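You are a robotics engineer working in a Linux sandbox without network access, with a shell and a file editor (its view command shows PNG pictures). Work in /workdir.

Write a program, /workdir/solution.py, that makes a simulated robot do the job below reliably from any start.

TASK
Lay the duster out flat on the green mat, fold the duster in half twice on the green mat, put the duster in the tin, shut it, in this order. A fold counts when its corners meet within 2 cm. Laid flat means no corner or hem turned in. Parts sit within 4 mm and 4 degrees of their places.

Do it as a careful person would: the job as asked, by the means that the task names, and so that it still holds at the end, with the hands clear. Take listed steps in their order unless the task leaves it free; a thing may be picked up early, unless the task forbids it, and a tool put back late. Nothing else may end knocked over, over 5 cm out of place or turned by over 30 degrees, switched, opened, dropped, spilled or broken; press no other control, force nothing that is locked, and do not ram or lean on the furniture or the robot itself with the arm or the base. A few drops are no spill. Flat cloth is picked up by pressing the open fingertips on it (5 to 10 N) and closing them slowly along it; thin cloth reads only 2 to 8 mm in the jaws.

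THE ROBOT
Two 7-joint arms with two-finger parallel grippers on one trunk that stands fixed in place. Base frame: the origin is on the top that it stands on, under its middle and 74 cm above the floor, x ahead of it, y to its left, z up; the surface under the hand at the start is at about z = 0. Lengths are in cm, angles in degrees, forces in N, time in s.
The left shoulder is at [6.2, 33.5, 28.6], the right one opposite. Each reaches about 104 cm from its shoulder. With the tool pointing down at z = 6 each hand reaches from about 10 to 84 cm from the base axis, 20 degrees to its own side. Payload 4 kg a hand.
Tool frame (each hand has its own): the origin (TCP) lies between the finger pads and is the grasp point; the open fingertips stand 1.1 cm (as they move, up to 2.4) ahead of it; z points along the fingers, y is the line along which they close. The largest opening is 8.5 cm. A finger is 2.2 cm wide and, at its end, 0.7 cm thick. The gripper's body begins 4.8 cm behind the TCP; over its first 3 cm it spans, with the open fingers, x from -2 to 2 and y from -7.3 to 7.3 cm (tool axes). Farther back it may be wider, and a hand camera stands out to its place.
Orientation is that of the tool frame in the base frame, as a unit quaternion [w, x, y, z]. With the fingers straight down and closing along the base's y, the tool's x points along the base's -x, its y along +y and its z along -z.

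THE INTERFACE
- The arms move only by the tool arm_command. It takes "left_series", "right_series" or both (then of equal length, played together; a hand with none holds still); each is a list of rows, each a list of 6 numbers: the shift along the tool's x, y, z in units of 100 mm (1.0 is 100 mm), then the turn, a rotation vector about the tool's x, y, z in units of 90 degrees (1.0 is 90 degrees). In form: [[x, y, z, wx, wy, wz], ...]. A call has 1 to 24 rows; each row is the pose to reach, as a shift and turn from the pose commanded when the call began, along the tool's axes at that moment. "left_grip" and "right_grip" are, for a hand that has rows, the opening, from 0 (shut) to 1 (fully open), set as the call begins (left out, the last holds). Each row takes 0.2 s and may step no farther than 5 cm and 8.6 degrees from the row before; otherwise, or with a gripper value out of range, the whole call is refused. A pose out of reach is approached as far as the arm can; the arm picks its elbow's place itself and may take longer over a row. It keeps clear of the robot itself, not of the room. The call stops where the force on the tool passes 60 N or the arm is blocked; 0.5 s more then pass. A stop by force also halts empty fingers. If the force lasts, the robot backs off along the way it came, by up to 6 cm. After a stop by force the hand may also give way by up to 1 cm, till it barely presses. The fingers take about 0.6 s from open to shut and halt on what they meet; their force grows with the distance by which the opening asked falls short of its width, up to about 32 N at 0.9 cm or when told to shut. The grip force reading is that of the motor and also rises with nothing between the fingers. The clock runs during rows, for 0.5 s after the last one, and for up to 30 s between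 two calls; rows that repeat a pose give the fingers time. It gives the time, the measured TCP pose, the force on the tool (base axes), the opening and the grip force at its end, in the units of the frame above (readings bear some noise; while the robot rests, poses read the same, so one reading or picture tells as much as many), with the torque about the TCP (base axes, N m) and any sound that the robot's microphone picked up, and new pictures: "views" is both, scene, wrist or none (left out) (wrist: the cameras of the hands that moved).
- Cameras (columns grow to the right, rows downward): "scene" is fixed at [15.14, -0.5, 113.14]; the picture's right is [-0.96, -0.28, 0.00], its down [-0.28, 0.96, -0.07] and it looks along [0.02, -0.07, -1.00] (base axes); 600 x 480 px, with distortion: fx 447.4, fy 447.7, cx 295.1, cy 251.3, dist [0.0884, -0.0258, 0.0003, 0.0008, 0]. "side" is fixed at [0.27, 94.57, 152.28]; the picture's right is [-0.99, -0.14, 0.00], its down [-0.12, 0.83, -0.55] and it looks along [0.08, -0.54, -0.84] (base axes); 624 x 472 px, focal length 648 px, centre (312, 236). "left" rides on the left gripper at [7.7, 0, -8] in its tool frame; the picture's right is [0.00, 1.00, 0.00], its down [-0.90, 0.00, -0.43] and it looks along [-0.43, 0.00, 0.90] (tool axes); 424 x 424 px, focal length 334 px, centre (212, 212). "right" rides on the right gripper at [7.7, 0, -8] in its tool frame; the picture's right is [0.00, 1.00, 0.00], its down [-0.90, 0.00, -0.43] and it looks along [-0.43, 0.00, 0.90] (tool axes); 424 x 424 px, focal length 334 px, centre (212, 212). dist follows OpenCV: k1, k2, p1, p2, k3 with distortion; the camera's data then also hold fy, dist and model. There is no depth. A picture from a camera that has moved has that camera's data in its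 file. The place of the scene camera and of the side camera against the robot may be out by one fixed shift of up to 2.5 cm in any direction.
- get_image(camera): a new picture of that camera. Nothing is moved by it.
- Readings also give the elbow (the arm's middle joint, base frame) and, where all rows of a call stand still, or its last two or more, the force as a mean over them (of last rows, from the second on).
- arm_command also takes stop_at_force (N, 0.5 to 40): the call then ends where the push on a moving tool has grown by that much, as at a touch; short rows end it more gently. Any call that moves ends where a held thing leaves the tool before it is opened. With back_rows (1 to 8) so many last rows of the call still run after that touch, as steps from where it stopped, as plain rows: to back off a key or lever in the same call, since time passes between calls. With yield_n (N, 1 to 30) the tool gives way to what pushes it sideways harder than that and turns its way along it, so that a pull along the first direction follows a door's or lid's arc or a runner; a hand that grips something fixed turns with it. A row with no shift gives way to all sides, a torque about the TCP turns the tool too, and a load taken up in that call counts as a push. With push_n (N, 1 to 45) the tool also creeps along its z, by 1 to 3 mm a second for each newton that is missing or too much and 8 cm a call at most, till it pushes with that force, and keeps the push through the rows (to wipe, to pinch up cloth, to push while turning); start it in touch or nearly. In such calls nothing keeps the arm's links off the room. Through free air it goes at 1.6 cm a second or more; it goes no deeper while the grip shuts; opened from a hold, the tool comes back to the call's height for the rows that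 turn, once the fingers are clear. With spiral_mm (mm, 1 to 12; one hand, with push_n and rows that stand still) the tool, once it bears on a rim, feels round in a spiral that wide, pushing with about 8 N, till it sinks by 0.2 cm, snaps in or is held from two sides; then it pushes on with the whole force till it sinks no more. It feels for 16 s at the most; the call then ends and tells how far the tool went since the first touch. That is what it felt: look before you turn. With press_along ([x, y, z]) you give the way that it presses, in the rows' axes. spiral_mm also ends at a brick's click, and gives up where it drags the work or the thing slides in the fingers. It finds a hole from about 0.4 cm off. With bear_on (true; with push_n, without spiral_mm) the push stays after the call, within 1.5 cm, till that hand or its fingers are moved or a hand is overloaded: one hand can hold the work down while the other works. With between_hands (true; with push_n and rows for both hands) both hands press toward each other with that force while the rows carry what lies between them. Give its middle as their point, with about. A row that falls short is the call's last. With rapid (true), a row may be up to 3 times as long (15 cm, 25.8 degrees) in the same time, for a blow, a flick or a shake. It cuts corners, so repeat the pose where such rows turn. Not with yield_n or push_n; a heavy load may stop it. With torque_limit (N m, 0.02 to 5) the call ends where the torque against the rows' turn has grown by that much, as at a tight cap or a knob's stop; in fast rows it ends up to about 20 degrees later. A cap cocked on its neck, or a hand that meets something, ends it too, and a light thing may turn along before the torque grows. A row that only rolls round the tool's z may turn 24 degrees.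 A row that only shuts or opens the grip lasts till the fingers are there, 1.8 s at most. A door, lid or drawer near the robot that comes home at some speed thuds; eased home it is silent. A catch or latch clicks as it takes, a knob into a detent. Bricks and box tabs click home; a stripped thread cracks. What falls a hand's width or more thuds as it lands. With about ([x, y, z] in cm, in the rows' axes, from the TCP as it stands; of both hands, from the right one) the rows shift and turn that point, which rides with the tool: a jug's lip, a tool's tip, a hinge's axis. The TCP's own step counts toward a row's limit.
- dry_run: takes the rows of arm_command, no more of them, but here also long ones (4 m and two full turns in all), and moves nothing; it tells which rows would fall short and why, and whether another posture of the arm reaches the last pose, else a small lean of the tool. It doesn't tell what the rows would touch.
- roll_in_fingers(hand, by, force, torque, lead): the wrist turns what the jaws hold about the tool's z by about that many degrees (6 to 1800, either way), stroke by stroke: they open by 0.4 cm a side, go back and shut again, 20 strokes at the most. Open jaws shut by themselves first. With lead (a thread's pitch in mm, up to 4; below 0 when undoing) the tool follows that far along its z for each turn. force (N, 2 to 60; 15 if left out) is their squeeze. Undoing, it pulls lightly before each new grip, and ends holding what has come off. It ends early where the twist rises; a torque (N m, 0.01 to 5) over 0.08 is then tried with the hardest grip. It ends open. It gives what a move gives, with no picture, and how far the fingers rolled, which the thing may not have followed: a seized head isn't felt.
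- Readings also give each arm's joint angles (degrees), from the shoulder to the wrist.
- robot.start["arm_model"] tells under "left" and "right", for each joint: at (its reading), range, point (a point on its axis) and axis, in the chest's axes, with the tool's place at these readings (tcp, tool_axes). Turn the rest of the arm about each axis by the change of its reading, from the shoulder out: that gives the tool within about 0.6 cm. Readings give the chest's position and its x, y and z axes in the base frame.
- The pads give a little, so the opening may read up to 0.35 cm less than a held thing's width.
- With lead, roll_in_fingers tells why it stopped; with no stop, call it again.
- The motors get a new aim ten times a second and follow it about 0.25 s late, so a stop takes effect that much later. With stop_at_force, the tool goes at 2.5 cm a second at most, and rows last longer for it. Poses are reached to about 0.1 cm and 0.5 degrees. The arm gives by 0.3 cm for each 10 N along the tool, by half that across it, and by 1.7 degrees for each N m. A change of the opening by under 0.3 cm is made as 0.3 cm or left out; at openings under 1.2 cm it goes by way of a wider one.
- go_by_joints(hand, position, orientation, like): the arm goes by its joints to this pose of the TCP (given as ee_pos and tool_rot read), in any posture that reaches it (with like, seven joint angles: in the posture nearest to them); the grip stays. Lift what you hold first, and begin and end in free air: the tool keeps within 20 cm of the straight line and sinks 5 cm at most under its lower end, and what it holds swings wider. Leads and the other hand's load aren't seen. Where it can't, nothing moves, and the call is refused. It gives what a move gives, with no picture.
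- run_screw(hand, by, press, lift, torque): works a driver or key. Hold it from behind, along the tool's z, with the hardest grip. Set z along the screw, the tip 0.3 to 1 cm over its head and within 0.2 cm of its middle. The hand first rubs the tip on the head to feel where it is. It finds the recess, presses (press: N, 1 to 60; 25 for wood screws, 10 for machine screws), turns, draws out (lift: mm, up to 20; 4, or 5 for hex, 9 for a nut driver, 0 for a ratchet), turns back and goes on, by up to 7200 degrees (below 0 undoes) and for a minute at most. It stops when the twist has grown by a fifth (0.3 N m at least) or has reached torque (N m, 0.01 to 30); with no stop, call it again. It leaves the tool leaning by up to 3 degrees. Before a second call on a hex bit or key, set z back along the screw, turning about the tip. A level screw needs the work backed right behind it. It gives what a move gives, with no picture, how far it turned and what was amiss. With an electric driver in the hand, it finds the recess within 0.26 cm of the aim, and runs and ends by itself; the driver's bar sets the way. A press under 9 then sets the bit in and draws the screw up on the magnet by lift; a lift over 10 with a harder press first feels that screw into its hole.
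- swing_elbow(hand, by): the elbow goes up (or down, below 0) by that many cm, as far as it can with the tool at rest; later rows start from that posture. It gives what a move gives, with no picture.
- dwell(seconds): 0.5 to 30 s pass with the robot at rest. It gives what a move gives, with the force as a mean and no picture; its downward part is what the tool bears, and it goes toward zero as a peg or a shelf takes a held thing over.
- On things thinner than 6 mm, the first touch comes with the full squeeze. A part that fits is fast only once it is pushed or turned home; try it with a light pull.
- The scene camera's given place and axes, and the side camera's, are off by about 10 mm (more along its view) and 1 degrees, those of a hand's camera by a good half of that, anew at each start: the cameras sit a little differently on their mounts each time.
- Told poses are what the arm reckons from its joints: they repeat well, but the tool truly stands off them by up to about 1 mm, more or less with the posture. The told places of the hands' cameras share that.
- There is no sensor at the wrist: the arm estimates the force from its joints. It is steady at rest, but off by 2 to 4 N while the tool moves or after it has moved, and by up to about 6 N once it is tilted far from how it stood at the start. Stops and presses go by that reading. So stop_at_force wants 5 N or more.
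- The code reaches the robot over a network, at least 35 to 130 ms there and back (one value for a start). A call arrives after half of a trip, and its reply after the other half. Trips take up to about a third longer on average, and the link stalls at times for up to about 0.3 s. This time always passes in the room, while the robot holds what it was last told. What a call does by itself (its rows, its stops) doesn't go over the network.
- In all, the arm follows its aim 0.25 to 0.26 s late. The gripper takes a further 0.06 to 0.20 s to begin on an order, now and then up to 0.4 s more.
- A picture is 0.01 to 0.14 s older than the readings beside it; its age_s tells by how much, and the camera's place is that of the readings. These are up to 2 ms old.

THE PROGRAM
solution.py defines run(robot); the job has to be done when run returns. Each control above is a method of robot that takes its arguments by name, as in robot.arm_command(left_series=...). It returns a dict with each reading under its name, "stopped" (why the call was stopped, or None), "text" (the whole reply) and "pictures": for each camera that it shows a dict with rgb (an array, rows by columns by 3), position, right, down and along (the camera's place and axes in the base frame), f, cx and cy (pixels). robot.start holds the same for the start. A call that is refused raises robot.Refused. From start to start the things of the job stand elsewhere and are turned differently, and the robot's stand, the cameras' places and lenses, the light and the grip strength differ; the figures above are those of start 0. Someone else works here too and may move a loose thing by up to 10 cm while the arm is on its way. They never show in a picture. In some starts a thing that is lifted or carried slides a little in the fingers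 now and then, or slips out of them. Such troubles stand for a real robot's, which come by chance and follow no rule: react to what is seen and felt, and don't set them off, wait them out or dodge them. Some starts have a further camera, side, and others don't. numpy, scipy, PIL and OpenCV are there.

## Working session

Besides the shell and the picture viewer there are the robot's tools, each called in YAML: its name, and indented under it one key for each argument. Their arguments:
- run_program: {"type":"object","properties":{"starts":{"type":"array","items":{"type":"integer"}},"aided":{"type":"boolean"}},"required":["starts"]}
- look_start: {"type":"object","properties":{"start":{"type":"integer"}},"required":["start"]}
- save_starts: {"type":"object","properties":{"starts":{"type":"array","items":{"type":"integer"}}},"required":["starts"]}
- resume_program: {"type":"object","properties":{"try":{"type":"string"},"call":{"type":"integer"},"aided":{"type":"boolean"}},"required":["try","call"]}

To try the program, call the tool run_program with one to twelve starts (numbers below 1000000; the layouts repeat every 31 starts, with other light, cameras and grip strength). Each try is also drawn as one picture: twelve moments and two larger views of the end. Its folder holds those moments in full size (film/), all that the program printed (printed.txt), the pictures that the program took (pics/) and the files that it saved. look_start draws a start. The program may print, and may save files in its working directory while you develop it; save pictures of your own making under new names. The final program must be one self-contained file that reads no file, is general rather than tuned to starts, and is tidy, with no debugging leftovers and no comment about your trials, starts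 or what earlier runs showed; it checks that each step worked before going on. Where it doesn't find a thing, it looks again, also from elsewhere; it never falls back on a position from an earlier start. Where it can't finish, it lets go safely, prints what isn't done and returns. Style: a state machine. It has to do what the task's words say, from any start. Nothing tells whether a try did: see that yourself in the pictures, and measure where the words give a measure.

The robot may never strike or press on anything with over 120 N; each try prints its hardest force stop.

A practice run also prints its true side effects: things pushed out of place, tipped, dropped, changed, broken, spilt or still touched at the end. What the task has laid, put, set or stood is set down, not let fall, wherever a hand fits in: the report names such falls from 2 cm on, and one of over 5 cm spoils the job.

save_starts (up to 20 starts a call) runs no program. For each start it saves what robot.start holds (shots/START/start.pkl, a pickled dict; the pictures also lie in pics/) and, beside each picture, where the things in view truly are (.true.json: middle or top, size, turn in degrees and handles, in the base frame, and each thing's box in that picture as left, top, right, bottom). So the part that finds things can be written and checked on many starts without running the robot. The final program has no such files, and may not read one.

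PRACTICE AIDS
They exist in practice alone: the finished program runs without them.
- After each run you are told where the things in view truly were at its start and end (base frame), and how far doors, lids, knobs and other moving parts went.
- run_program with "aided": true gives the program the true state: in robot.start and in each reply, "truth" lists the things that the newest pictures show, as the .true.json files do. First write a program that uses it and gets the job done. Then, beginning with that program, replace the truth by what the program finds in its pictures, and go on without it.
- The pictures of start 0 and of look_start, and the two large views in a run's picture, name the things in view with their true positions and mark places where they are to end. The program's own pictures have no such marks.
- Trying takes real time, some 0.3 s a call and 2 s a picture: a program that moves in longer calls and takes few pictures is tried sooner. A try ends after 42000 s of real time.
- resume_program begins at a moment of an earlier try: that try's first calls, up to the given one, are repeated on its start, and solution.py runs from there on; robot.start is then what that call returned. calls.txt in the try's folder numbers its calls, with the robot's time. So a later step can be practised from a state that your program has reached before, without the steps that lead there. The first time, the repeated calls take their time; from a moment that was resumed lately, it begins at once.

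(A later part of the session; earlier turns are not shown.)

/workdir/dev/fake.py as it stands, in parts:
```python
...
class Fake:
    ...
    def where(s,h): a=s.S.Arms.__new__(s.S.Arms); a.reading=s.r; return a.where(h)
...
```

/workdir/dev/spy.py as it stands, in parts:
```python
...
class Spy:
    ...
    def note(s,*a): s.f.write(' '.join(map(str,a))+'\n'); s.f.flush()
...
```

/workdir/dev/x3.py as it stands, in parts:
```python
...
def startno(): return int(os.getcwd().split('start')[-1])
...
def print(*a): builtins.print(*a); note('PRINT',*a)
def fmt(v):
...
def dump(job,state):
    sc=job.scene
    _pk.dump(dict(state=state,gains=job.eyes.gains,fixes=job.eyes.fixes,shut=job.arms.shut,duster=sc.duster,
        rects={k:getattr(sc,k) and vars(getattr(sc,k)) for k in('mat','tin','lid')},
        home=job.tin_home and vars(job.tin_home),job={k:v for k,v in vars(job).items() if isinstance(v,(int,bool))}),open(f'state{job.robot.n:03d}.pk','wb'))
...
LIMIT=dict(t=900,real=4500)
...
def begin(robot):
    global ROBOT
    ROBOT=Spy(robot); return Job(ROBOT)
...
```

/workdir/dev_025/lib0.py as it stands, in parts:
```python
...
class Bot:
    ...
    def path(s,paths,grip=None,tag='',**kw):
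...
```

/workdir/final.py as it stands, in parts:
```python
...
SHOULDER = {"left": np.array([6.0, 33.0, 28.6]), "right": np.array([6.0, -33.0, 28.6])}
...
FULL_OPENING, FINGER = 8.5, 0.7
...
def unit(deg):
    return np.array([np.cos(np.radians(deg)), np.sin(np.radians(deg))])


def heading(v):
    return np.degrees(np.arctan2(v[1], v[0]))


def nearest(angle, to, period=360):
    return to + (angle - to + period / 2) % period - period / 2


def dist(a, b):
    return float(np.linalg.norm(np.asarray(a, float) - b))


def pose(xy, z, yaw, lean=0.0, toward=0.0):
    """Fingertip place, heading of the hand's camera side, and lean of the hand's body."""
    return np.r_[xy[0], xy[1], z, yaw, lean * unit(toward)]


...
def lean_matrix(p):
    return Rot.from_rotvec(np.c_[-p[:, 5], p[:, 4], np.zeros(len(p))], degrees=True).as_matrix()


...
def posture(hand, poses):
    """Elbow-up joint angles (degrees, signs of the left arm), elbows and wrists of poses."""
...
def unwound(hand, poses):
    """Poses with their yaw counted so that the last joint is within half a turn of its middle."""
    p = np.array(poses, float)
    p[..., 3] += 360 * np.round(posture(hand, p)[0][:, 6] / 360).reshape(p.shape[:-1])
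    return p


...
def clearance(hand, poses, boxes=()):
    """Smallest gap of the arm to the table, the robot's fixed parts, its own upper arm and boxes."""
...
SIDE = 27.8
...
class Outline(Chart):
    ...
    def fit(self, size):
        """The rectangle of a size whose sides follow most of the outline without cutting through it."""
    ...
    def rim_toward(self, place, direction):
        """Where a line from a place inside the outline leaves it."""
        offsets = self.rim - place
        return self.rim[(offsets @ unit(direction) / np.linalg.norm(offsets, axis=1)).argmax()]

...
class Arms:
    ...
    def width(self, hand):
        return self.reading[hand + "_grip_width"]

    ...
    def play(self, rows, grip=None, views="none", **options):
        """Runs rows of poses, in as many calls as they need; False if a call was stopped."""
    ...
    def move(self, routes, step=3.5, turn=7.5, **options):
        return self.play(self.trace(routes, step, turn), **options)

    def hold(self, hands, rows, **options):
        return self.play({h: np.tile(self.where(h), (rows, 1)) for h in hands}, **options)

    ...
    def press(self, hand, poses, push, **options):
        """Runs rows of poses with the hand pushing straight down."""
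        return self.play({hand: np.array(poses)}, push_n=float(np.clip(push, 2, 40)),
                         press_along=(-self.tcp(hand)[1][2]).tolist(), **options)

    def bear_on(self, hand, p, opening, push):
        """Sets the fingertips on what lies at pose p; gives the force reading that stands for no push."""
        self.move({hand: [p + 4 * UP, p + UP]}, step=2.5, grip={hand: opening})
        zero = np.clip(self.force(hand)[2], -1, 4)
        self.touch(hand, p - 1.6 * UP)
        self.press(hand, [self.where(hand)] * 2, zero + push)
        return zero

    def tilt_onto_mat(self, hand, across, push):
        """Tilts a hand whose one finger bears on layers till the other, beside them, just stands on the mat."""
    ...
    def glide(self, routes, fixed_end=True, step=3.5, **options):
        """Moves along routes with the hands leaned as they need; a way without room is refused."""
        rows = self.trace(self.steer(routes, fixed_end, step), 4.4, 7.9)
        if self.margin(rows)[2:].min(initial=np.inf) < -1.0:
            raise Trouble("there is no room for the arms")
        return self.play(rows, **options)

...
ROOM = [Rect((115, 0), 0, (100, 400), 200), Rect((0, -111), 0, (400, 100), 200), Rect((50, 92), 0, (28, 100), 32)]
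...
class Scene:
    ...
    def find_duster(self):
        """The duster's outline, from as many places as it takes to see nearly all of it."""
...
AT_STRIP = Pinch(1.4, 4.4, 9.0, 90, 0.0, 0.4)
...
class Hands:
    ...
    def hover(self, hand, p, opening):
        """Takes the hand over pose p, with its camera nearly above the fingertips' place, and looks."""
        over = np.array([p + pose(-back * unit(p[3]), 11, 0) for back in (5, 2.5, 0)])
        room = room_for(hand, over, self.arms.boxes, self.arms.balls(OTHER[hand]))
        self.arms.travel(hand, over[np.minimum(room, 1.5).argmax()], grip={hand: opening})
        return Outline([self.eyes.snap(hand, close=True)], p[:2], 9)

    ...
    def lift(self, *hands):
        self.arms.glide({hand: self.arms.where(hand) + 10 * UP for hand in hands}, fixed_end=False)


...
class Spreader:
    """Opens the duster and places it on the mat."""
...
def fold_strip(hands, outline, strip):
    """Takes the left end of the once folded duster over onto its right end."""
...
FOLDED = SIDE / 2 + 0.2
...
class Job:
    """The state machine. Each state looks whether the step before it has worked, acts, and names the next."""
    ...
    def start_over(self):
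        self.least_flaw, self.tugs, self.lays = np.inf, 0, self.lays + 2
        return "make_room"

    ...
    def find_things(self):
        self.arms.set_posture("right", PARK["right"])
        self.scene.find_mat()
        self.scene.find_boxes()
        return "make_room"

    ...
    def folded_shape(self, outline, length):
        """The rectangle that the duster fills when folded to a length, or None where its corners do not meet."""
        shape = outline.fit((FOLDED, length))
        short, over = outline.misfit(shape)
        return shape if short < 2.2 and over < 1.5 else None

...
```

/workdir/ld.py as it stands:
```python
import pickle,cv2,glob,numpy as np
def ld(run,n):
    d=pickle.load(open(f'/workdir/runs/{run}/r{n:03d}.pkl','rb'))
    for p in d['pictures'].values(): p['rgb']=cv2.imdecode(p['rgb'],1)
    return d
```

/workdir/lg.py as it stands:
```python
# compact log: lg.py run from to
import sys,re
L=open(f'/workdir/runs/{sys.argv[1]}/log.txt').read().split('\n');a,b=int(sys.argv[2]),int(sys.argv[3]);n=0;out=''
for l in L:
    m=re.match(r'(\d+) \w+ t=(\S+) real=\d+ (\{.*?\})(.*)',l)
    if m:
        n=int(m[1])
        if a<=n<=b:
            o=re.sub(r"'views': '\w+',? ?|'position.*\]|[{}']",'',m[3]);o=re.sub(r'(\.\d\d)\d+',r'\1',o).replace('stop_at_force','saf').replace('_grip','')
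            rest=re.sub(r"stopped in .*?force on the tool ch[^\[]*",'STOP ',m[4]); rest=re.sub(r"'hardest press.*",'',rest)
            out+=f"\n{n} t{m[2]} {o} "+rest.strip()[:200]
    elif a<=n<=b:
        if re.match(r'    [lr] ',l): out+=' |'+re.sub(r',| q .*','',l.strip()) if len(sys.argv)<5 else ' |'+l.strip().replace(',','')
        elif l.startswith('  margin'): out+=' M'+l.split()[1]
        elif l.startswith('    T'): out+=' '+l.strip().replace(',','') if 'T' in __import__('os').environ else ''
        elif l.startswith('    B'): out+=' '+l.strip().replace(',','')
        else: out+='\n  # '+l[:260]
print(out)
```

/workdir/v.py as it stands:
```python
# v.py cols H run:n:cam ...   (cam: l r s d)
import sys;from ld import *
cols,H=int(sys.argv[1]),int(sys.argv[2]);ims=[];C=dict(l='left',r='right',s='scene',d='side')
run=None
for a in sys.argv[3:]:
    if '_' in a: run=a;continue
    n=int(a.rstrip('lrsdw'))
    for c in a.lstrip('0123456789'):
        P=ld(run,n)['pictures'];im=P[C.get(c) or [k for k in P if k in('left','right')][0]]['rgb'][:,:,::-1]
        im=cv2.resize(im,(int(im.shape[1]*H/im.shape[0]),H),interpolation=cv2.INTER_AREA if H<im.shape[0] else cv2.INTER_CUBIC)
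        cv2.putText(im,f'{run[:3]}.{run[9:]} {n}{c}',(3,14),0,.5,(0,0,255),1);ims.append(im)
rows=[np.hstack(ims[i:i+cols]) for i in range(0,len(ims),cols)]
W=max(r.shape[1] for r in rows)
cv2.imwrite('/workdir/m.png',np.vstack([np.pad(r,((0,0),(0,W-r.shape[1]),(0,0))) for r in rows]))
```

View /workdir/m.png

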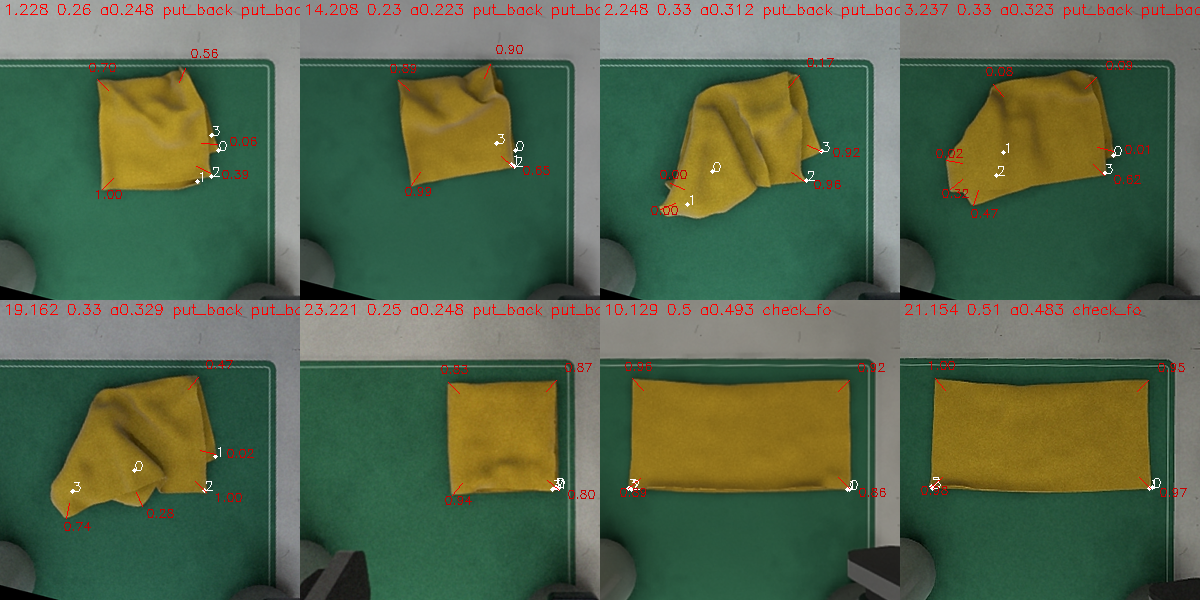

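```bash
cd /workdir && T=1 python3 lg.py 030_start23 199 216 | sed 's/ B tin.*//' | cut -c1-200; grep -n "def pinch" -A24 dev_030/arms.py | cut -c1-170;  grep -n "def pinch" -A26 dev_031/arms.py | cut -c1-170
```

```text
199 t402.9   |l [21.86 26.53 13.63] F [0.5 0.7 0.2] w 4.41 0.0 T [[17.8 0.7 1.6] [17.7 0.2 2.1] [17.3 27.9 1.6] [16.9 28.0 0.5]] top 2.1 open 0.49
  # == hover [. left [23.7, 26.5, 0.6, 0.5, 14.0, 0.1] 4.40] -> Outline(a0.168 open0.48 [Tip([16.2, 28.1] -46 q0.99)])
  # == differs [] -> False
200 t404.4 left: 0.51  |l [24.29 26.47 3.86] F [0.7 -0.3 0.6] w 4.41 0.0
201 t405.9 saf: 5 STOP |l [24.27 26.45 2.76] F [0.4 -0.7 1.9] w 4.45 0.1
202 t407.0 push_n: 7.6  |l [24.29 26.45 2.74] F [-0.2 -0.8 6.0] w 4.45 1.0
203 t408.2 left: np.float64(0.42), push_n: 7.6  |l [24.33 26.12 2.83] F [-0.5 -0.2 9.0] w 3.69 0.8
204 t409.3 left: np.float64(0.34), push_n: 7.6  |l [24.35 25.66 2.92] F [-0.4 -0.1 6.8] w 2.7 0.5
205 t410.5 left: np.float64(0.25), push_n: 7.6  |l [24.37 25.43 2.98] F [1.5 0.1 6.6] w 2.09 0.3
206 t411.6 left: np.float64(0.16), push_n: 7.6  |l [24.37 25.13 2.99] F [1.8 1.7 6.7] w 1.33 0.0
207 t412.8 left: 0.0, push_n: 3.6  |l [24.49 25.11 2.95] F [1.1 0.4 3.6] w 0.46 40.7
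208 t413.8   |l [24.49 25.1 2.95] F [1.2 0.5 3.7] w 0.46 41.2 T [[17.8 0.7 1.6] [17.7 0.4 2.1] [18.2 27.5 2.6] [18.3 27.7 2.2]] top 2.6 open 0.47
209 t414.6   |l [24.47 25.12 3.38] F [1.3 -0.8 -1.8] w 0.46 40.8 T [[17.8 0.7 1.6] [17.7 0.4 2.1] [18.1 27.4 2.8] [18.2 27.6 2.4]] top 2.8 open 0.47
  # == pinch [. left [23.7, 26.5, 0.6, 0.5, 14.0, 0.1] 4.40 7.00 -89.54] -> True M2.1
210 t417.8   |l [24.14 14.37 12.6] F [0.6 1.2 -0.7] w 0.46 40.2 T [[17.8 0.7 1.6] [17.7 0.4 2.1] [17.4 15.6 11.3] [17.8 16.9 10.1]] top 11.5 open 0.3
211 tNone camera: side ['taken'] T [[17.8 0.7 1.6] [17.7 0.4 2.1] [17.4 15.7 11.4] [17.8 16.9 10.1]] top 11.5 open 0.3
212 t420.5   |l [23.86 3.61 4.19] F [0.2 3.5 -0.4] w 0.42 40.5 T [[17.7 0.8 1.7] [17.6 0.5 2.2] [18.4 4.5 4.4] [17.8 6.6 3.6]] top 5.0 open 0.25
213 tNone camera: side ['taken'] T [[17.7 0.8 1.7] [17.6 0.5 2.2] [18.4 4.5 4.4] [17.8 6.6 3.6]] top 5.0 open 0.25
214 t422.2 left: 0.30  |l [23.85 3.59 4.18] F [0.4 3.4 -0.2] w 2.58 0.0 T [[17.7 0.8 1.7] [17.6 0.5 2.2] [17.9 2.1 2.7] [17.2 3.8 2.8]] top 3.4 open 0.26
215 t424.2   |l [23.91 -1.14 3.5] F [-0.4 1.2 0.0] w 2.58 0.2
216 t425.5   |l [23.85 -1.14 13.48] F [0.7 1.2 -1.6] w 2.58 0.0
  # STATE check_folds after call 216
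136:    def pinch(self, hand, p, opening, push, inward=None):
137-        """Presses the open fingertips down at pose p and closes them along what they stand on.
138-
139-        The finger that stands farther along inward, if that is given, stays where it is.
140-        """
141-        zero = self.bear_on(hand, p, opening, push)
142-        across = unit(p[3] + 90) * (0 if inward is None else np.sign(unit(p[3] + 90) @ unit(inward)))
143-        for width in np.linspace(opening, 1.4, 5 if across.any() else 2)[1:]:
144-            row = self.where(hand) + pose(across * (self.width(hand) - width) / 2, 0, 0)
145-            self.press(hand, [row] * 3, zero + push, grip={hand: width})
146-        self.press(hand, [self.where(hand) + pose(0.15 * unit(p[3]), 0, 0)] * 3, zero + 3, grip={hand: 0})
147-        self.hold([hand], 2)
148-        if self.holds(hand) and self.reading[hand + "_finger_force"] < 12:
149-            for width in (self.width(hand) + 1.0, 0):
150-                self.hold([hand], 3, grip={hand: width})
151-        self.move({hand: self.where(hand) + 0.6 * UP})
152-        return self.holds(hand)
153-
154-    def glide(self, routes, fixed_end=True, step=3.5, **options):
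155-        """Moves along routes with the hands leaned as they need; a way without room is refused."""
156-        rows = self.trace(self.steer(routes, fixed_end, step), 4.4, 7.9)
157-        if self.margin(rows)[2:].min(initial=np.inf) < -1.0:
158-            raise Trouble("there is no room for the arms")
159-        return self.play(rows, **options)
160-
137:    def pinch(self, hand, p, opening, push, inward=None, layers=0.0):
138-        """Presses the open fingertips down at pose p and closes them along what they stand on.
139-
140-        If inward is given, the finger on that side stays where it is, on layers (cm) that lie above the other finger.
141-        """
142-        def tilt(width):
143-            return pose((0, 0), 0, 0, -np.degrees(layers / (width + FINGER)), heading(across))
144-
145-        across = unit(p[3] + 90) * (0 if inward is None else np.sign(unit(p[3] + 90) @ unit(inward)))
146-        zero = self.bear_on(hand, p + tilt(opening), opening, push)
147-        for width in np.linspace(opening, 1.4, 2 if inward is None else 5)[1:]:
148-            row = self.where(hand) + pose(across * (self.width(hand) - width) / 2, 0, 0) + tilt(width) - tilt(self.width(hand))
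149-            self.press(hand, [row] * 3, zero + push, grip={hand: width})
150-        self.press(hand, [self.where(hand)] * 3, zero + 4, grip={hand: 0.5})
151-        self.press(hand, [self.where(hand) + pose(0.15 * unit(p[3]), 0, 0)] * 3, zero + 3, grip={hand: 0})
152-        self.hold([hand], 1)
153-        self.move({hand: self.where(hand) + 0.6 * UP})
154-        return self.holds(hand)
155-
156-    def glide(self, routes, fixed_end=True, step=3.5, **options):
157-        """Moves along routes with the hands leaned as they need; a way without room is refused."""
158-        rows = self.trace(self.steer(routes, fixed_end, step), 4.4, 7.9)
159-        if self.margin(rows)[2:].min(initial=np.inf) < -1.0:
160-            raise Trouble("there is no room for the arms")
161-        return self.play(rows, **options)
162-
163-    def strain(self, hand, poses):
```

```bash
cd /workdir && ls runs/030_start23/r2[01]*.pkl | tr '\n' ' '; python3 v.py 4 330 030_start23 209w 211w 212w 214w 2>&1 | tail -1
```

```text
runs/030_start23/r208.pkl runs/030_start23/r209.pkl runs/030_start23/r210.pkl runs/030_start23/r211.pkl runs/030_start23/r212.pkl runs/030_start23/r213.pkl runs/030_start23/r214.pkl IndexError: list index out of range
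```

```bash
cd /workdir && python3 - <<'E'
from ld import *
for n in (208,209,210,211,212,214):
    print(n,list(ld('030_start23',n)['pictures']))
E
python3 v.py 4 400 030_start23 208w 210w 212w 214w
```

```text
208 ['scene', 'left']
209 ['scene', 'left']
210 ['scene', 'left']
211 ['side']
212 ['scene', 'left']
214 ['scene', 'left']
```

View /workdir/m.png

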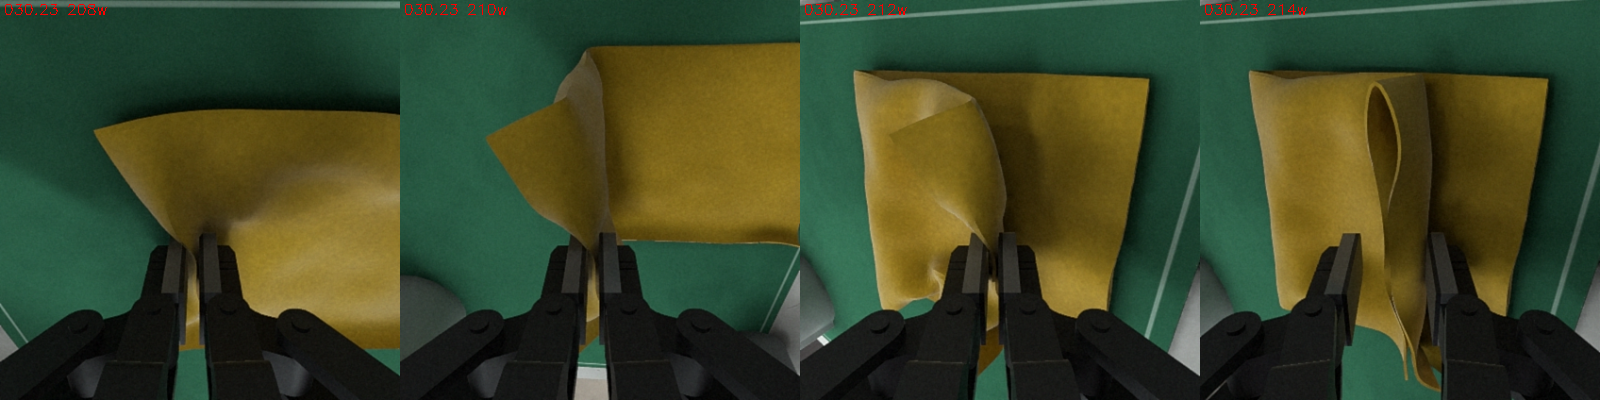

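```bash
cd /workdir && cat > k1.py <<'E'
import sys; sys.path.insert(0,'.')
from final import *
def lean2(xy,z,yaw0,tilt,inward,lean):
    # tilt about x first, then lean about the closing direction
    R=Rot.from_rotvec(np.r_[unit(inward+90),0]*tilt,degrees=True)*Rot.from_rotvec([0,lean,0],degrees=True)
    b=R.apply([0,0,1]); p=pose(xy,z,0,np.degrees(np.arccos(b[2])),heading(b))
    p[3]=nearest(heading(lean_matrix(p[None])[0].T@R.apply(np.r_[unit(yaw0),0])),yaw0); return p
for hand,y,inward in (('right',1.3,90),('right',6,90),('left',1.3,90),('left',29,-90),('right',29,-90)):
  for lean in (0,15):
    print(hand,y,'lean',lean)
    for t,d,z in ((0,2.5,.5),(36,3.5,2),(0,4,3),(-25,3,3),(-45,3,2),(0,14,11),(40,24,2)):
        p=unwound(hand,lean2((24,y+d*np.sign(inward)),z,0,t,inward,lean)); q,e,w=posture(hand,p)
        print('   t',t,q[0].round().astype(int),'r',round(dist(w[0],SHOULDER[hand])),'cl',clearance(hand,p,ROOM).round(1))
E
python3 k1.py
```

```text
right 1.3 lean 0
   t 0 [-64  38   0 114   0  28  64] r 41 cl [4.3]
   t 36 [-73  60   0  71 -10  84  77] r 60 cl [3.5]
   t 0 [-65  36   0 110   0  34  65] r 43 cl [6.8]
   t -25 [-52  33   0 135 118  17 -64] r 30 cl [5.4]
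   t -45 [ -37   50    0  148  138   57 -107] r 23 cl [2.8]
   t 0 [-70  37   0  87   0  56  70] r 54 cl [13.6]
   t 40 [-77  91   0   0 -10 128  74] r 82 cl [3.2]
right 1.3 lean 15
   t 0 [-54  43   0 105  18  42  40] r 46 cl [4.1]
   t 36 [-65  64   0  64   0  91  70] r 63 cl [3.4]
   t 0 [-55  41   0 102  17  47  43] r 47 cl [6.6]
   t -25 [-42  37   0 124  67  31 -24] r 36 cl [5.2]
   t -45 [-29  49   0 134 100  47 -79] r 31 cl [2.7]
   t 0 [-61  42   0  79  14  66  54] r 57 cl [14.6]
   t 40 [-71  91   0   0   4 131  78] r 83 cl [-2.1]
right 6 lean 0
   t 0 [-67  42   0 105   0  33  67] r 46 cl [4.3]
   t 36 [-74  65   0  58  -9  92  77] r 65 cl [3.5]
   t 0 [-67  40   0 102   0  39  67] r 47 cl [6.8]
   t -25 [-57  35   0 128 107  14 -48] r 34 cl [5.4]
   t -45 [-46  48   0 142 142  53 -99] r 26 cl [2.8]
   t 0 [-71  43   0  77   0  61  71] r 58 cl [10.2]
   t 40 [-78  91   0   0 -10 128  75] r 86 cl [3.1]
right 6 lean 15
   t 0 [-57  46   0  97  17  47  44] r 49 cl [4.1]
   t 36 [-67  69   0  50   1  99  71] r 67 cl [3.4]
   t 0 [-58  45   0  94  16  51  47] r 51 cl [6.6]
   t -25 [-47  39   0 118  64  31 -15] r 39 cl [5.2]
   t -45 [-36  49   0 129 103  46 -73] r 33 cl [2.7]
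   t 0 [-63  47   0  69  14  71  58] r 61 cl [12.8]
   t 40 [-72  91   0   0   4 131  79] r 88 cl [-2.1]
left 1.3 lean 0
   t 0 [ 58  34   0 126   0  20 -58] r 35 cl [4.3]
   t 36 [  26   44    0  153 -132   45  111] r 20 cl [3.5]
   t 0 [ 57  29   0 127   0  23 -57] r 34 cl [6.8]
   t -25 [ 67  43   0 103  11  58 -75] r 47 cl [5.4]
   t -45 [ 71  59   0  84  13  81 -78] r 55 cl [2.8]
   t 0 [ 45  10   0 135   0  35 -45] r 30 cl [13.6]
   t 40 [-37  45   0 148 -69  33 110] r 23 cl [3.2]
left 1.3 lean 15
   t 0 [ 48  39   0 117 -19  36 -31] r 40 cl [4.1]
   t 36 [ 19  43   0 138 -86  39  71] r 28 cl [3.4]
   t 0 [ 46  35   0 118 -17  39 -32] r 39 cl [6.6]
   t -25 [ 58  47   0  96   0  66 -61] r 50 cl [5.2]
   t -45 [ 63  62   0  77   5  88 -71] r 58 cl [2.7]
   t 0 [ 34  18   0 125 -11  49 -26] r 35 cl [14.6]
   t 40 [-26  45   0 135 -42  42  74] r 30 cl [-2.1]
left 29 lean 0
   t 0 [  20   29    0  153 -180    3  160] r 20 cl [4.3]
   t 36 [ 56  42   0 130  28  43 -83] r 33 cl [3.5]
   t 0 [ 24  22   0 151   0   7 -24] r 21 cl [6.8]
   t -25 [-21  31   0 153 -78  24 101] r 20 cl [5.2]
   t -45 [-43  49   0 144 -60  37 107] r 25 cl [2.8]
   t 0 [ 45  10   0 135   0  35 -45] r 30 cl [13.7]
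   t 40 [ 70  54   0  90  13  74 -78] r 53 cl [3.2]
left 29 lean 15
   t 0 [ 14  33   0 139  -9  23  -5] r 28 cl [4.1]
   t 36 [ 45  45   0 121  16  52 -64] r 37 cl [3.4]
   t 0 [ 17  28   0 137  -9  29  -8] r 29 cl [6.6]
   t -25 [-14  34   0 139 -36  34  53] r 28 cl [-1.3]
   t -45 [-31  49   0 133 -40  46  77] r 31 cl [-2.1]
   t 0 [ 34  19   0 125 -11  49 -26] r 35 cl [14.6]
   t 40 [ 61  58   0  83   4  81 -69] r 56 cl [3.1]
right 29 lean 0
   t 0 [-73  58   0  65   0  57  73] r 62 cl [4.3]
   t 36 [-65  46   0 110 124  17 -56] r 43 cl [3.5]
   t 0 [-73  54   0  68   0  58  73] r 61 cl [6.8]
   t -25 [-76  87   0   0  -7 118  74] r 75 cl [5.2]
   t -45 [-78  92   0   0 -12 132  73] r 85 cl [2.8]
   t 0 [-69  37   0  88   0  55  69] r 54 cl [13.7]
   t 40 [-43  45   0 145 139  47 -99] r 25 cl [3.2]
right 29 lean 15
   t 0 [-66  63   0  56  15  68  60] r 65 cl [4.1]
   t 36 [-56  50   0 101  80  33 -20] r 48 cl [3.4]
   t 0 [-65  59   0  59  15  69  59] r 64 cl [6.6]
   t -25 [-70  87   0   0   7 121  75] r 77 cl [-1.3]
   t -45 [-72  93   0   0   3 134  79] r 86 cl [-2.1]
   t 0 [-61  42   0  80  14  66  54] r 57 cl [14.6]
   t 40 [-33  46   0 131  97  42 -68] r 32 cl [3.1]
```

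```bash
cd /workdir && cat > dev/sc2.py <<'E'

STARTS=[int(s) for s in '0 1 2 3 4 5 10 21 14 15 19 23'.split()]
def idx(): return STARTS.index(startno()) if startno() in STARTS else startno()%12
LIMIT.update(t=640,real=3300)
V='wrist' if VIEWS else 'none'
_pl=Spreader.plan_lay
def plan_lay(self,*a):
    global AT_CORNER
    AT_CORNER=AT_CORNER._replace(aside=[3.1,4.4][idx()%2]); return _pl(self,*a)
Spreader.plan_lay=plan_lay
def drawn_back(w): return 5.715-np.sqrt(5.715**2-max(w/2-.66,0)**2)
def astride(pin,yaw,inward,w,tilt):
    back=FINGER*(tilt>0); t=np.radians(tilt); side=w/2+back; short=drawn_back(w)
    return pose(pin[:2]-(side*np.cos(t)+short*np.sin(t)-back)*unit(inward),pin[2]+side*np.sin(t)-short*np.cos(t),yaw,tilt,inward)
def rock(arms,hand,pin,yaw,inward,w,tilt,push,grip=True,**k):
    p=arms.where(hand); t0=p[4:]@unit(inward); w0=arms.width(hand)
    pin=pin+[0,0,p[2]-astride(pin,yaw,inward,w0,t0)[2]]
    if not grip: w=w0
    n=max(int(np.ceil(abs(tilt-t0)/3)),1)
    rows=[astride(pin,yaw,inward,w,t) for t in np.linspace(t0,tilt,n+1)[1:]]
    rows=[astride(pin,yaw,inward,w,t0)]*(2*grip)+rows+rows[-1:]
    if grip: k['grip']={hand:w}
    arms.press(hand,rows,push,**k)
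    note('   pinz',round(pin[2],2),'tilt',round(arms.where(hand)[4:]@unit(inward),1),'slip',round((arms.where(hand)-astride(pin,yaw,inward,arms.width(hand),arms.where(hand)[4:]@unit(inward)))[:2]@unit(inward),2))
def edge_on(corner,yaw,inward,w,tilt,lean=0):
    R=Rot.from_rotvec(np.r_[unit(inward+90),0]*tilt,degrees=True)*Rot.from_rotvec(np.r_[unit(inward),0]*lean,degrees=True)
    b=R.apply([0,0,1]); P=corner-drawn_back(w)*b+w/2*R.apply(np.r_[unit(inward),0])
    p=pose(P,P[2],0,np.degrees(np.arccos(min(b[2],1))),heading(b))
    p[3]=nearest(heading(lean_matrix(p[None])[0].T@R.apply(np.r_[unit(yaw),0])),yaw); return p
def scoop(hands,hand,edge,inward,D,e,T,e2,drift,G=3.0,out=45,push=7):
    arms=hands.arms; w=D+.8; u=np.r_[unit(inward),0]; note('>> scoop',D,e,T,e2,drift)
    yaw=unwound(hand,pose(edge,1,nearest(inward+90,0,180)))[3]
    close=hands.hover(hand,pose(edge,.5,yaw),w); seen=close.rim_toward(edge+2*unit(inward),inward+180); note('edge',fmt(edge),seen.round(2))
    edge=edge+((seen-edge)@unit(inward))*unit(inward); pin=np.r_[edge+D*unit(inward),.55]
    zero=arms.bear_on(hand,astride(pin,yaw,inward,w,0),w,push); push+=zero
    arms.tilt_onto_mat(hand,unit(inward),push); t=arms.where(hand)[4:]@unit(inward)
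    rock(arms,hand,pin,yaw,inward,D-e,t*(w+.3)/(D-e+.3),push,views=V)
    rock(arms,hand,pin,yaw,inward,None,T/2,push,False,views=V)
    if e2: rock(arms,hand,pin,yaw,inward,D-e-e2,T/2,push)
    rock(arms,hand,pin,yaw,inward,None,T,push,False,views=V)
    p,w=arms.where(hand),arms.width(hand); T=p[4:]@unit(inward)
    c=p[:3]-edge_on(np.zeros(3),yaw,inward,w,T)[:3]; note('corner',((c[:2]-edge)@unit(inward)).round(2),c[2].round(2))
    arms.play({hand:np.array([edge_on(c+drift*s*u,yaw,inward,w,T*(1-s)) for s in np.linspace(0,1,9)[1:]])},views=V); c=c+drift*u
    arms.play({hand:np.array([edge_on(c+.3*s*u,yaw,inward,w,-out*s,15*s) for s in np.linspace(0,1,10)[1:]])},views=V); c=c+.3*u
    goal=np.r_[edge+G*unit(inward),1.1]
    arms.play({hand:np.array([edge_on(c+s*(goal-c),yaw,inward,w,-out,15) for s in np.linspace(0,1,7)[1:]])},views=V)
    for ww in [x for x in (4.2,2.8,1.4,0) if x<w-.4]:
        arms.play({hand:np.array([edge_on(goal,yaw,inward,max(ww,.3),-out,15)]*3)},grip={hand:ww},views=V if ww==0 else 'none')
    note('== scooped',arms.width(hand))
    return edge,yaw
def put_back(hands,hand,edge,yaw,inward):
    arms=hands.arms; goal=np.r_[edge+3*unit(inward),1.1]
    arms.play({hand:np.array([edge_on(goal+[0,0,.4],yaw,inward,2.5,-45,15)]*3)},grip={hand:2.5})
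    arms.move({hand:[edge_on(goal+np.r_[-d*unit(inward),z],yaw,inward,2.5,t,15) for d,z,t in((4,1.5,-45),(5,4,-35),(4,10,0))]},step=1.2)
def flip(job,edge,far,yaw,way,last):
    arms,hand=job.arms,'right'; a=edge+3*unit(way); end=far-3.3*unit(way); span=dist(a,end)
    route=[edge_on(np.r_[a+s*(end-a),1+z*span],yaw,way,.3,t,l) for s,z,t,l in((.03,.12,-36,15),(.18,.31,-22,12),(.5,.42,0,5),(.75,.35,last*.8,0),(.92,.2,last,0),(1,.06,last,0))]
    arms.move({hand:route[:3]},step=1.5,turn=5,views=V); arms.move({hand:route[3:]},step=1.5,views=V)
    arms.hold([hand],3,grip={hand:3.0},views=V)
    arms.glide({hand:[pose(end+d*unit(way),z,yaw,l,way) for d,z,l in((1.0,1.7,8),(2.5,1.4,0),(5,1.2,0))]},fixed_end=False,step=1.2)
    job.hands.lift(hand)
VAR=dict(A=(5.4,.4,28,.3,.3),B=(5.4,.7,36,0,.3),C=(5.4,1.0,44,0,0),D=(7.1,.6,30,.4,.3),E=(3.7,.35,36,0,.5),F=(2.3,.3,36,0,.6),G=(7.1,1.1,38,0,0))
PLAN='ABE DCF BGA CDB GAE BDF AGC DBE CAF GBD BCE ADG'.split()
def fold_twice(self):
    note('STATE fold_twice after call',self.robot.n); dump(self,'fold_twice'); LIMIT.update(t=1e4,real=4600)
    hands,arms=self.hands,self.arms
    for k,v in enumerate(PLAN[idx()]):
        o=self.scene.find_duster(); strip=self.folded_shape(o,SIDE)
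        if strip is None: return self.start_over() if k==0 and arms.reading['time']<350 else 'done'
        way=nearest(strip.yaw,0,180)+90; edge,far=(o.rim_toward(strip.centre,way+t) for t in(180,0)); note('>> V'+v)
        edge,yaw=scoop(hands,'right',edge,way,*VAR[v])
        if arms.width('right')>.16 and (k==2 or k==1 and idx()%2==0 and arms.width('right')<.34):
            flip(self,edge,far,yaw,way,14); break
        put_back(hands,'right',edge,yaw,way)
    else:
        global AT_STRIP
        o=self.scene.find_duster(); AT_STRIP=AT_STRIP._replace(layers=.2); fold_strip(hands,o,o.fit((FOLDED,SIDE))); return 'check_folds'
    self.scene.duster=strip.centre+7*unit(way); return 'check_folds'
Job.fold_twice=fold_twice
def check_folds(self):
    note('STATE check_folds after call',self.robot.n); dump(self,'check_folds')
    o=self.scene.find_duster(); self.folded_shape(o,FOLDED); raise Enough
Job.check_folds=check_folds
if os.environ.get('V'):
    def run(robot):
        job=begin(robot); job.find_things(); job.scene.duster=np.array([24,15.]); job.fold_twice()
E
sh mk.sh sc2 && V=1 python3 dev/fake.py 0 24 15 0 14 27.8 | cut -c1-150 | tail -30; python3 lg.py fake_start0 29 75 | cut -c1-150 | head -70; cat dev/fake.py | head -60 | cut -c1-200
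```

```text
STATE find_things 0 0
sim 173 cpu 5

29 t40.4 saf: 5 force [''] |r [23.96 3.37 2.6] F [0.0 0.0 0.0] w 6.200000000000001 0.0
30 t41.4 push_n: 7.0 [''] |r [23.96 3.37 2.6] F [0.0 0.0 0.0] M [0.0 0.0 0.0] w 6.200000000000001 0.0
31 t43.0 push_n: 7.0 [''] |r [23.96 2.96 2.56] F [0.0 0.0 0.0] M [0.0 0.0 0.0] w 6.200000000000001 0.0
32 t44.4 push_n: 7.0 [''] |r [23.96 3.13 2.58] F [0.0 0.0 0.0] M [0.0 0.0 0.0] w 6.200000000000001 0.0
  # == tilt_onto_mat [. right [0.0, 1.0] 7.00] -> 0.68
33 t45.8 right: 0.58, push_n: 7.0 [''] |r [23.96 3.74 2.82] F [0.0 0.0 0.0] M [0.0 0.0 0.0] w 5.0 0.0
  #    pinz 1.16 tilt -7.3 slip 0.0 M4.2
34 t48.2 push_n: 7.0 [''] |r [23.96 4.55 3.87] F [0.0 0.0 0.0] M [0.0 0.0 0.0] w 5.0 0.0
  #    pinz 1.16 tilt 14.0 slip -0.0
35 t49.6 right: 0.55, push_n: 7.0 [''] |r [23.96 4.71 3.88] F [0.0 0.0 0.0] M [0.0 0.0 0.0] w 4.7 0.0
  #    pinz 1.16 tilt 14.0 slip 0.0
36 t51.4 push_n: 7.0 [''] |r [23.96 5.44 4.4] F [0.0 0.0 0.0] M [0.0 0.0 0.0] w 4.7 0.0
  #    pinz 1.16 tilt 28.0 slip 0.0
  # corner 1.33 3.7 M4.9
37 t53.6  [''] |r [23.96 5.06 5.74] F [0.0 0.0 0.0] w 4.7 0.0 M3.4
38 t56.0  [''] |r [24.49 3.27 6.76] F [0.0 0.0 0.0] w 4.7 0.0
39 t57.8  [''] |r [24.49 4.34 4.16] F [0.0 0.0 0.0] w 4.7 0.0
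40 t59.0 right: 0.49 [''] |r [24.51 4.11 4.03] F [0.0 0.0 0.0] w 4.2 0.0
41 t60.2 right: 0.32 [''] |r [24.54 3.52 3.63] F [0.0 0.0 0.0] w 2.8 0.0
42 t61.4 right: 0.16 [''] |r [24.56 3.0 3.17] F [0.0 0.0 0.0] w 1.4 0.0
43 t62.6 right: 0.0 [''] |r [24.56 2.61 2.78] F [0.0 0.0 0.0] w 0.0 0.0
  # == scooped 0.0
44 t63.8 right: 0.29 [''] |r [24.55 3.41 3.93] F [0.0 0.0 0.0] w 2.5 0.0 M2.3
45 t67.0  [''] |r [24.55 1.32 13.29] F [0.0 0.0 0.0] w 2.5 0.0 M8.9
46 t69.2 right: 1.0 [''] |r [18.89 15.0 37.85] F [0.0 0.0 0.0] w 8.5 0.0
47 t70.0  [''] |r [18.89 15.0 37.85] F [0.0 0.0 0.0] w 8.5 0.0 B tin [44.9 -7.2] 54.0 0 B tin lid [33.5 -42.2] 7.0 0
  # == find_duster [.] -> Outline(a0.507 open1.00 [Tip([31.1, 1.2] 137 q0.93) Tip([31.1, 28.8] -137 q0.93) Tip([17.0, 28.9] -43 q0.95) Tip([17.0, 1.1]
  # == misfit [R([24.06, 15.0] -0.0 [14.1, 27.8] t0.0)] -> [0.07 0.10]
  # >> VB
  # >> scoop 5.4 0.7 36 0 0.3 M9.2
48 t72.2 right: 0.72 [''] |r [19.09 1.0 13.8] F [0.0 0.0 0.0] w 6.200000000000001 0.0
49 t73.0  [''] |r [19.09 1.0 13.8] F [0.0 0.0 0.0] w 6.200000000000001 0.0 B tin [44.9 -7.2] 54.0 0 B tin lid [33.5 -42.2] 7.0 0
  # == hover [. right [24.1, 1.0, 0.5, -0.0, 0.0, 0.0] 6.20] -> Outline(a0.141 open0.48 [Tip([17.0, 1.1] 45 q0.99)])
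  # edge [24.1, 1.0] [24.11  1.1 ]
50 t74.8 right: 0.72 [''] |r [24.09 3.4 3.3] F [0.0 0.0 0.0] w 6.200000000000001 0.0
51 t76.6 saf: 5 force [''] |r [24.09 3.4 2.6] F [0.0 0.0 0.0] w 6.200000000000001 0.0
52 t77.6 push_n: 7.0 [''] |r [24.09 3.4 2.6] F [0.0 0.0 0.0] M [0.0 0.0 0.0] w 6.200000000000001 0.0
53 t79.2 push_n: 7.0 [''] |r [24.09 2.99 2.56] F [0.0 0.0 0.0] M [0.0 0.0 0.0] w 6.200000000000001 0.0
54 t80.6 push_n: 7.0 [''] |r [24.09 3.16 2.58] F [0.0 0.0 0.0] M [0.0 0.0 0.0] w 6.200000000000001 0.0
  # == tilt_onto_mat [. right [0.0, 1.0] 7.00] -> 0.68
55 t82.0 right: 0.55, push_n: 7.0 [''] |r [24.09 3.89 2.87] F [0.0 0.0 0.0] M [0.0 0.0 0.0] w 4.7 0.0
  #    pinz 1.16 tilt -7.8 slip -0.0 M4.3
56 t84.6 push_n: 7.0 [''] |r [24.09 4.93 4.05] F [0.0 0.0 0.0] M [0.0 0.0 0.0] w 4.7 0.0
  #    pinz 1.16 tilt 18.0 slip 0.0 M4.3
57 t86.8 push_n: 7.0 [''] |r [24.09 5.93 4.61] F [0.0 0.0 0.0] M [0.0 0.0 0.0] w 4.7 0.0
  #    pinz 1.16 tilt 36.0 slip -0.0
  # corner 1.73 4.34 M4.8
58 t89.0  [''] |r [24.09 5.48 6.38] F [0.0 0.0 0.0] w 4.7 0.0 M3.6
59 t91.4  [''] |r [24.62 3.69 7.4] F [0.0 0.0 0.0] w 4.7 0.0
60 t93.2  [''] |r [24.62 4.36 4.16] F [0.0 0.0 0.0] w 4.7 0.0
61 t94.4 right: 0.49 [''] |r [24.63 4.14 4.03] F [0.0 0.0 0.0] w 4.2 0.0
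62 t95.6 right: 0.32 [''] |r [24.67 3.55 3.63] F [0.0 0.0 0.0] w 2.8 0.0
63 t96.8 right: 0.16 [''] |r [24.68 3.02 3.17] F [0.0 0.0 0.0] w 1.4 0.0
64 t98.0 right: 0.0 [''] |r [24.68 2.63 2.78] F [0.0 0.0 0.0] w 0.0 0.0
  # == scooped 0.0
65 t99.2 right: 0.29 [''] |r [24.67 3.43 3.93] F [0.0 0.0 0.0] w 2.5 0.0 M2.3
66 t102.4  [''] |r [24.67 1.35 13.29] F [0.0 0.0 0.0] w 2.5 0.0 M8.9
67 t104.6 right: 1.0 [''] |r [18.94 15.0 37.85] F [0.0 0.0 0.0] w 8.5 0.0
68 t105.4  [''] |r [18.94 15.0 37.85] F [0.0 0.0 0.0] w 8.5 0.0 B tin [44.9 -7.2] 54.0 0 B tin lid [33.5 -42.2] 7.0 0
  # == find_duster [.] -> Outline(a0.503 open1.00 [Tip([31.0, 1.1] 137 q0.94) Tip([31.0, 28.8] -137 q0.94) Tip([17.0, 28.8] -43 q0.94) Tip([17.0, 1.1]
  # == misfit [R([23.96, 15.0] -0.0 [14.1, 27.8] t0.0)] -> [0.08 0.10]
  # >> VE
  # >> scoop 3.7 0.35 36 0 0.5 M9.2
69 t107.6 right: 0.52 [''] |r [18.94 1.0 13.8] F [0.0 0.0 0.0] w 4.5 0.0
70 t108.4  [''] |r [18.94 1.0 13.8] F [0.0 0.0 0.0] w 4.5 0.0 B tin [44.9 -7.2] 54.0 0 B tin lid [33.5 -42.2] 7.0 0
  # == hover [. right [23.9, 1.0, 0.5, -0.0, 0.0, 0.0] 4.50] -> Outline(a0.138 open0.48 [Tip([17.0, 1.1] 45 q0.99)])
  # edge [23.9, 1.0] [23.96  1.1 ]
71 t110.2 right: 0.52 [''] |r [23.94 2.55 3.62] F [0.0 0.0 0.0] w 4.5 0.0
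72 t112.0 saf: 5 force [''] |r [23.94 2.55 2.6] F [0.0 0.0 0.0] w 4.5 0.0
# kinematic stand-in for the robot with a crude renderer, to check plans offline:  fake.py LAYOUT
import numpy as np,pickle,copy,sys,cv2,json,time
from scipy.spatial.transform import Rotation as Rot
class Fake:
    class Refused(Exception): pass
    def __init__(s,n,S,flat=None):
        s.S=S; start=pickle.load(open(f'/workdir/shots/{n}/start.pkl','rb')); T={t['name']:t for t in json.load(open(f'/workdir/shots/{n}/pics/000_scene.true.json'))['things']}
        s.pics=start['pictures']; s.r={k:v for k,v in start.items() if k not in('pictures','arm_model')}; s.r.update(stopped=None,text=''); s.t=0
        s.tin=S.Rect(T['tin']['centre'],T['tin']['yaw'],18.6,5); s.lid=S.Rect(T['tin lid']['centre'],T['tin lid']['yaw'],18.8,1.5)
        c=np.array(T['duster']['own_corners'])[:,:2]; d=c[3]-c[2]; d/=np.linalg.norm(d); n_=np.array([d[1],-d[0]]); m=(c[2]+c[3])/2
        s.poly=np.array([c[2],c[2]+6*(d+n_),m+7*n_,c[3]+6*(n_-d),c[3],c[3]-6*(n_+d),m-8*n_,c[2]+6*(d-n_)]); s.own=[6,7,0,4]
        if flat: s.poly=S.Rect(flat[:2],flat[2],flat[3:5]).corners(); s.own=[0,1,2,3]
        s.rng=np.random.default_rng(n); s.held={}; s.start=s.reply(['scene','left','right'])
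    def picture(s,c):
        S=s.S; p=dict(s.pics[c])
        if c in S.HANDS:
            P,R=s.tcp(c); p.update(position=(P+R@[7.7,0,-8]).tolist(),right=R[:,1].tolist(),down=(R@[-.9026,0,-.4305]).tolist(),along=(R@[-.4305,0,.9026]).tolist())
        p.pop('dist',None); H,W=p['rgb'].shape[:2]; v,u=np.indices((H,W)); A=np.array([p['right'],p['down'],p['along']])
        ray=np.dstack([(u-p['cx'])/p['f'],(v-p['cy'])/p.get('fy',p['f']),np.ones((H,W))])@A; o=np.array(p['position'])
        g=lambda z:o[:2]+ray[...,:2]*((z-o[2])/np.minimum(ray[...,2:],-1e-3))
        im=np.full((H,W,3),150,np.uint8); im[S.Rect((15,17),0,(36.6,37.6)).outside(g(.2))<0]=(40,100,65)
        for z in(0,2.5,5): im[s.tin.outside(g(z))<0]=(30,50,105)
        G=np.zeros((1400,1400),np.uint8); cv2.fillPoly(G,[np.int32((s.poly+60)*10)],1); q=np.clip((g(.3)+60)*10+.5,0,1399).astype(int); im[(G[q[...,1],q[...,0]]>0)&((s.tin.outside(g(5))<-.5)|(s.tin.ou
        for z in(s.lid.top-1.5,s.lid.top): im[s.lid.outside(g(z))<0]=(30,50,105)
        im[np.linalg.norm(g(s.lid.top+1.2)-s.lid.centre,axis=-1)<1.4]=160
        p['rgb']=im; return p
    def tcp(s,h): w,x,y,z=s.r[h+'_tool_rot']; return np.array(s.r[h+'_ee_pos']),Rot.from_quat([x,y,z,w]).as_matrix()
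    def where(s,h): a=s.S.Arms.__new__(s.S.Arms); a.reading=s.r; return a.where(h)
    def reply(s,cams):
        s.r['time']=round(s.t,1)
        return dict(copy.deepcopy(s.r),pictures={c:s.picture(c) for c in cams},truth=[dict(name='duster',centre=s.poly.mean(0).tolist(),own_corners=np.c_[s.poly[s.own],[.3]*4].round(1).tolist(),top_z=
    def _set(s,h,p,R):
        S=s.S; x,y,z,w=Rot.from_matrix(R).as_quat(); s.r[h+'_ee_pos']=p.round(2).tolist(); s.r[h+'_tool_rot']=[w,x,y,z]
        q,e,_=S.posture(h,s.where(h)); s.r[h+'_joint angles']=(q[0]*S.MIRROR[h]).tolist(); s.r[h+'_elbow']=e[0].tolist()
    def arm_command(s,**k):
        S=s.S; s.top=0; s.r['stopped']=None; hs=[h for h in S.HANDS if h+'_series' in k]; old={h:s.where(h) for h in hs}
        for h in hs:
            rows=np.array(k[h+'_series']); p,R=s.tcp(h); z=np.vstack([np.zeros(6),rows]); m=3 if k.get('rapid') else 1
            Q=Rot.from_rotvec(z[:,3:]*90,degrees=True); w=old[h]
            if len(rows)>24 or np.linalg.norm(np.diff(z[:,:3],axis=0),axis=1).max()>.5*m or np.degrees((Q[:-1].inv()*Q[1:]).magnitude()).max()>8.6*m: raise s.Refused('step')
            if h+'_grip' in k:
                s.r[h+'_grip_width']=k[h+'_grip']*8.5
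                if k[h+'_grip']>.05: s.held.pop(h,None)
                elif h not in s.held:
                    if w[2]<1.2 and cv2.pointPolygonTest(np.float32(s.poly),tuple(map(float,w[:2])),True)>-.5: s.held[h]='poly'
                    elif np.linalg.norm(w[:2]-s.lid.centre)<1.5: s.held[h]='lid'
                    elif abs(s.tin.outside(w[:2]))<1.5: s.held[h]='tin'
                if h in s.held: s.r[h+'_grip_width']=dict(poly=1.2 if cv2.contourArea(np.float32(s.poly))<450 and len(s.poly)==4 else .22,tin=.4,lid=2.5)[s.held[h]]
            for r in rows: s._set(h,p+R@r[:3]*10,R@Rot.from_rotvec(r[3:]*90,degrees=True).as_matrix()); s.top=max(s.top,s.where(h)[2])
            floor={'tin':2.2,'lid':1.7+4.3*(S.dist(s.where(h)[:2],s.tin.centre)<3)}.get(s.held.get(h),.3)
            if 'stop_at_force' in k and s.where(h)[2]<floor: p,R=s.tcp(h); s._set(h,p+[0,0,floor-s.where(h)[2]],R); s.r['stopped']='force'
            if 'push_n' in k and h+'_grip' not in k and h not in s.held and S.dist(old[h][:2],s.where(h)[:2])>.5:
                w=s.where(h); t=np.radians(np.clip(w[3]-old[h][3],-2,9)); s.poly=(s.poly-old[h][:2])@np.array([[np.cos(t),np.sin(t)],[-np.sin(t),np.cos(t)]])+w[:2]
        cloth=[h for h in s.held if s.held[h]=='poly']
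        if len(cloth)==2 and len(hs)==2:
            a,b=s.where('left'),s.where('right'); m=(a+b)[:2]/2; d=(a-b)[:2]/S.dist(a[:2],b[:2]); n=np.array([d[1],-d[0]]); mv=m-(old['left']+old['right'])[:2]/2
            if abs(mv@n)>2: s.dirn=n*np.sign(mv@n)
            if max(a[2],b[2])>1.9 and abs(mv@n)>0: s.high=max(s.top,getattr(s,'high',0))
            wide=S.dist(a[:2],b[:2])>17; rnd=lambda k:s.rng.normal(size=2)*k
            if min(a[2],b[2])<3.8 and getattr(s,'high',0)>8:
```

```bash
cd /workdir && sed "s/if arms.width('right')>.16 and/if arms.width('right')>-1 and/" solution.py > /tmp/s.py && cp solution.py /tmp/keep.py && cp /tmp/s.py solution.py && V=1 python3 dev/fake.py 0 24 15 0 14 27.8 | cut -c1-150 | tail -12; python3 lg.py fake_start0 63 75 | cut -c1-150 | head -20; cp /tmp/keep.py solution.py
```

```text
STATE find_things 0 0
sim 108 cpu 4

63 t96.8 right: 0.16 [''] |r [24.68 3.02 3.17] F [0.0 0.0 0.0] w 1.4 0.0
64 t98.0 right: 0.0 [''] |r [24.68 2.63 2.78] F [0.0 0.0 0.0] w 0.0 0.0
  # == scooped 0.0 M2.2
65 t101.2  [''] |r [24.25 15.05 12.36] F [0.0 0.0 0.0] w 0.0 0.0 M5.3
66 t104.0  [''] |r [24.01 26.4 4.49] F [0.0 0.0 0.0] w 0.0 0.0
67 t105.2 right: 0.35 [''] |r [24.01 26.4 4.49] F [0.0 0.0 0.0] w 3.0 0.0
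68 t107.0  [''] |r [24.01 30.7 3.5] F [0.0 0.0 0.0] w 3.0 0.0
69 t108.2  [''] |r [24.01 30.7 13.5] F [0.0 0.0 0.0] w 3.0 0.0
  # 
```

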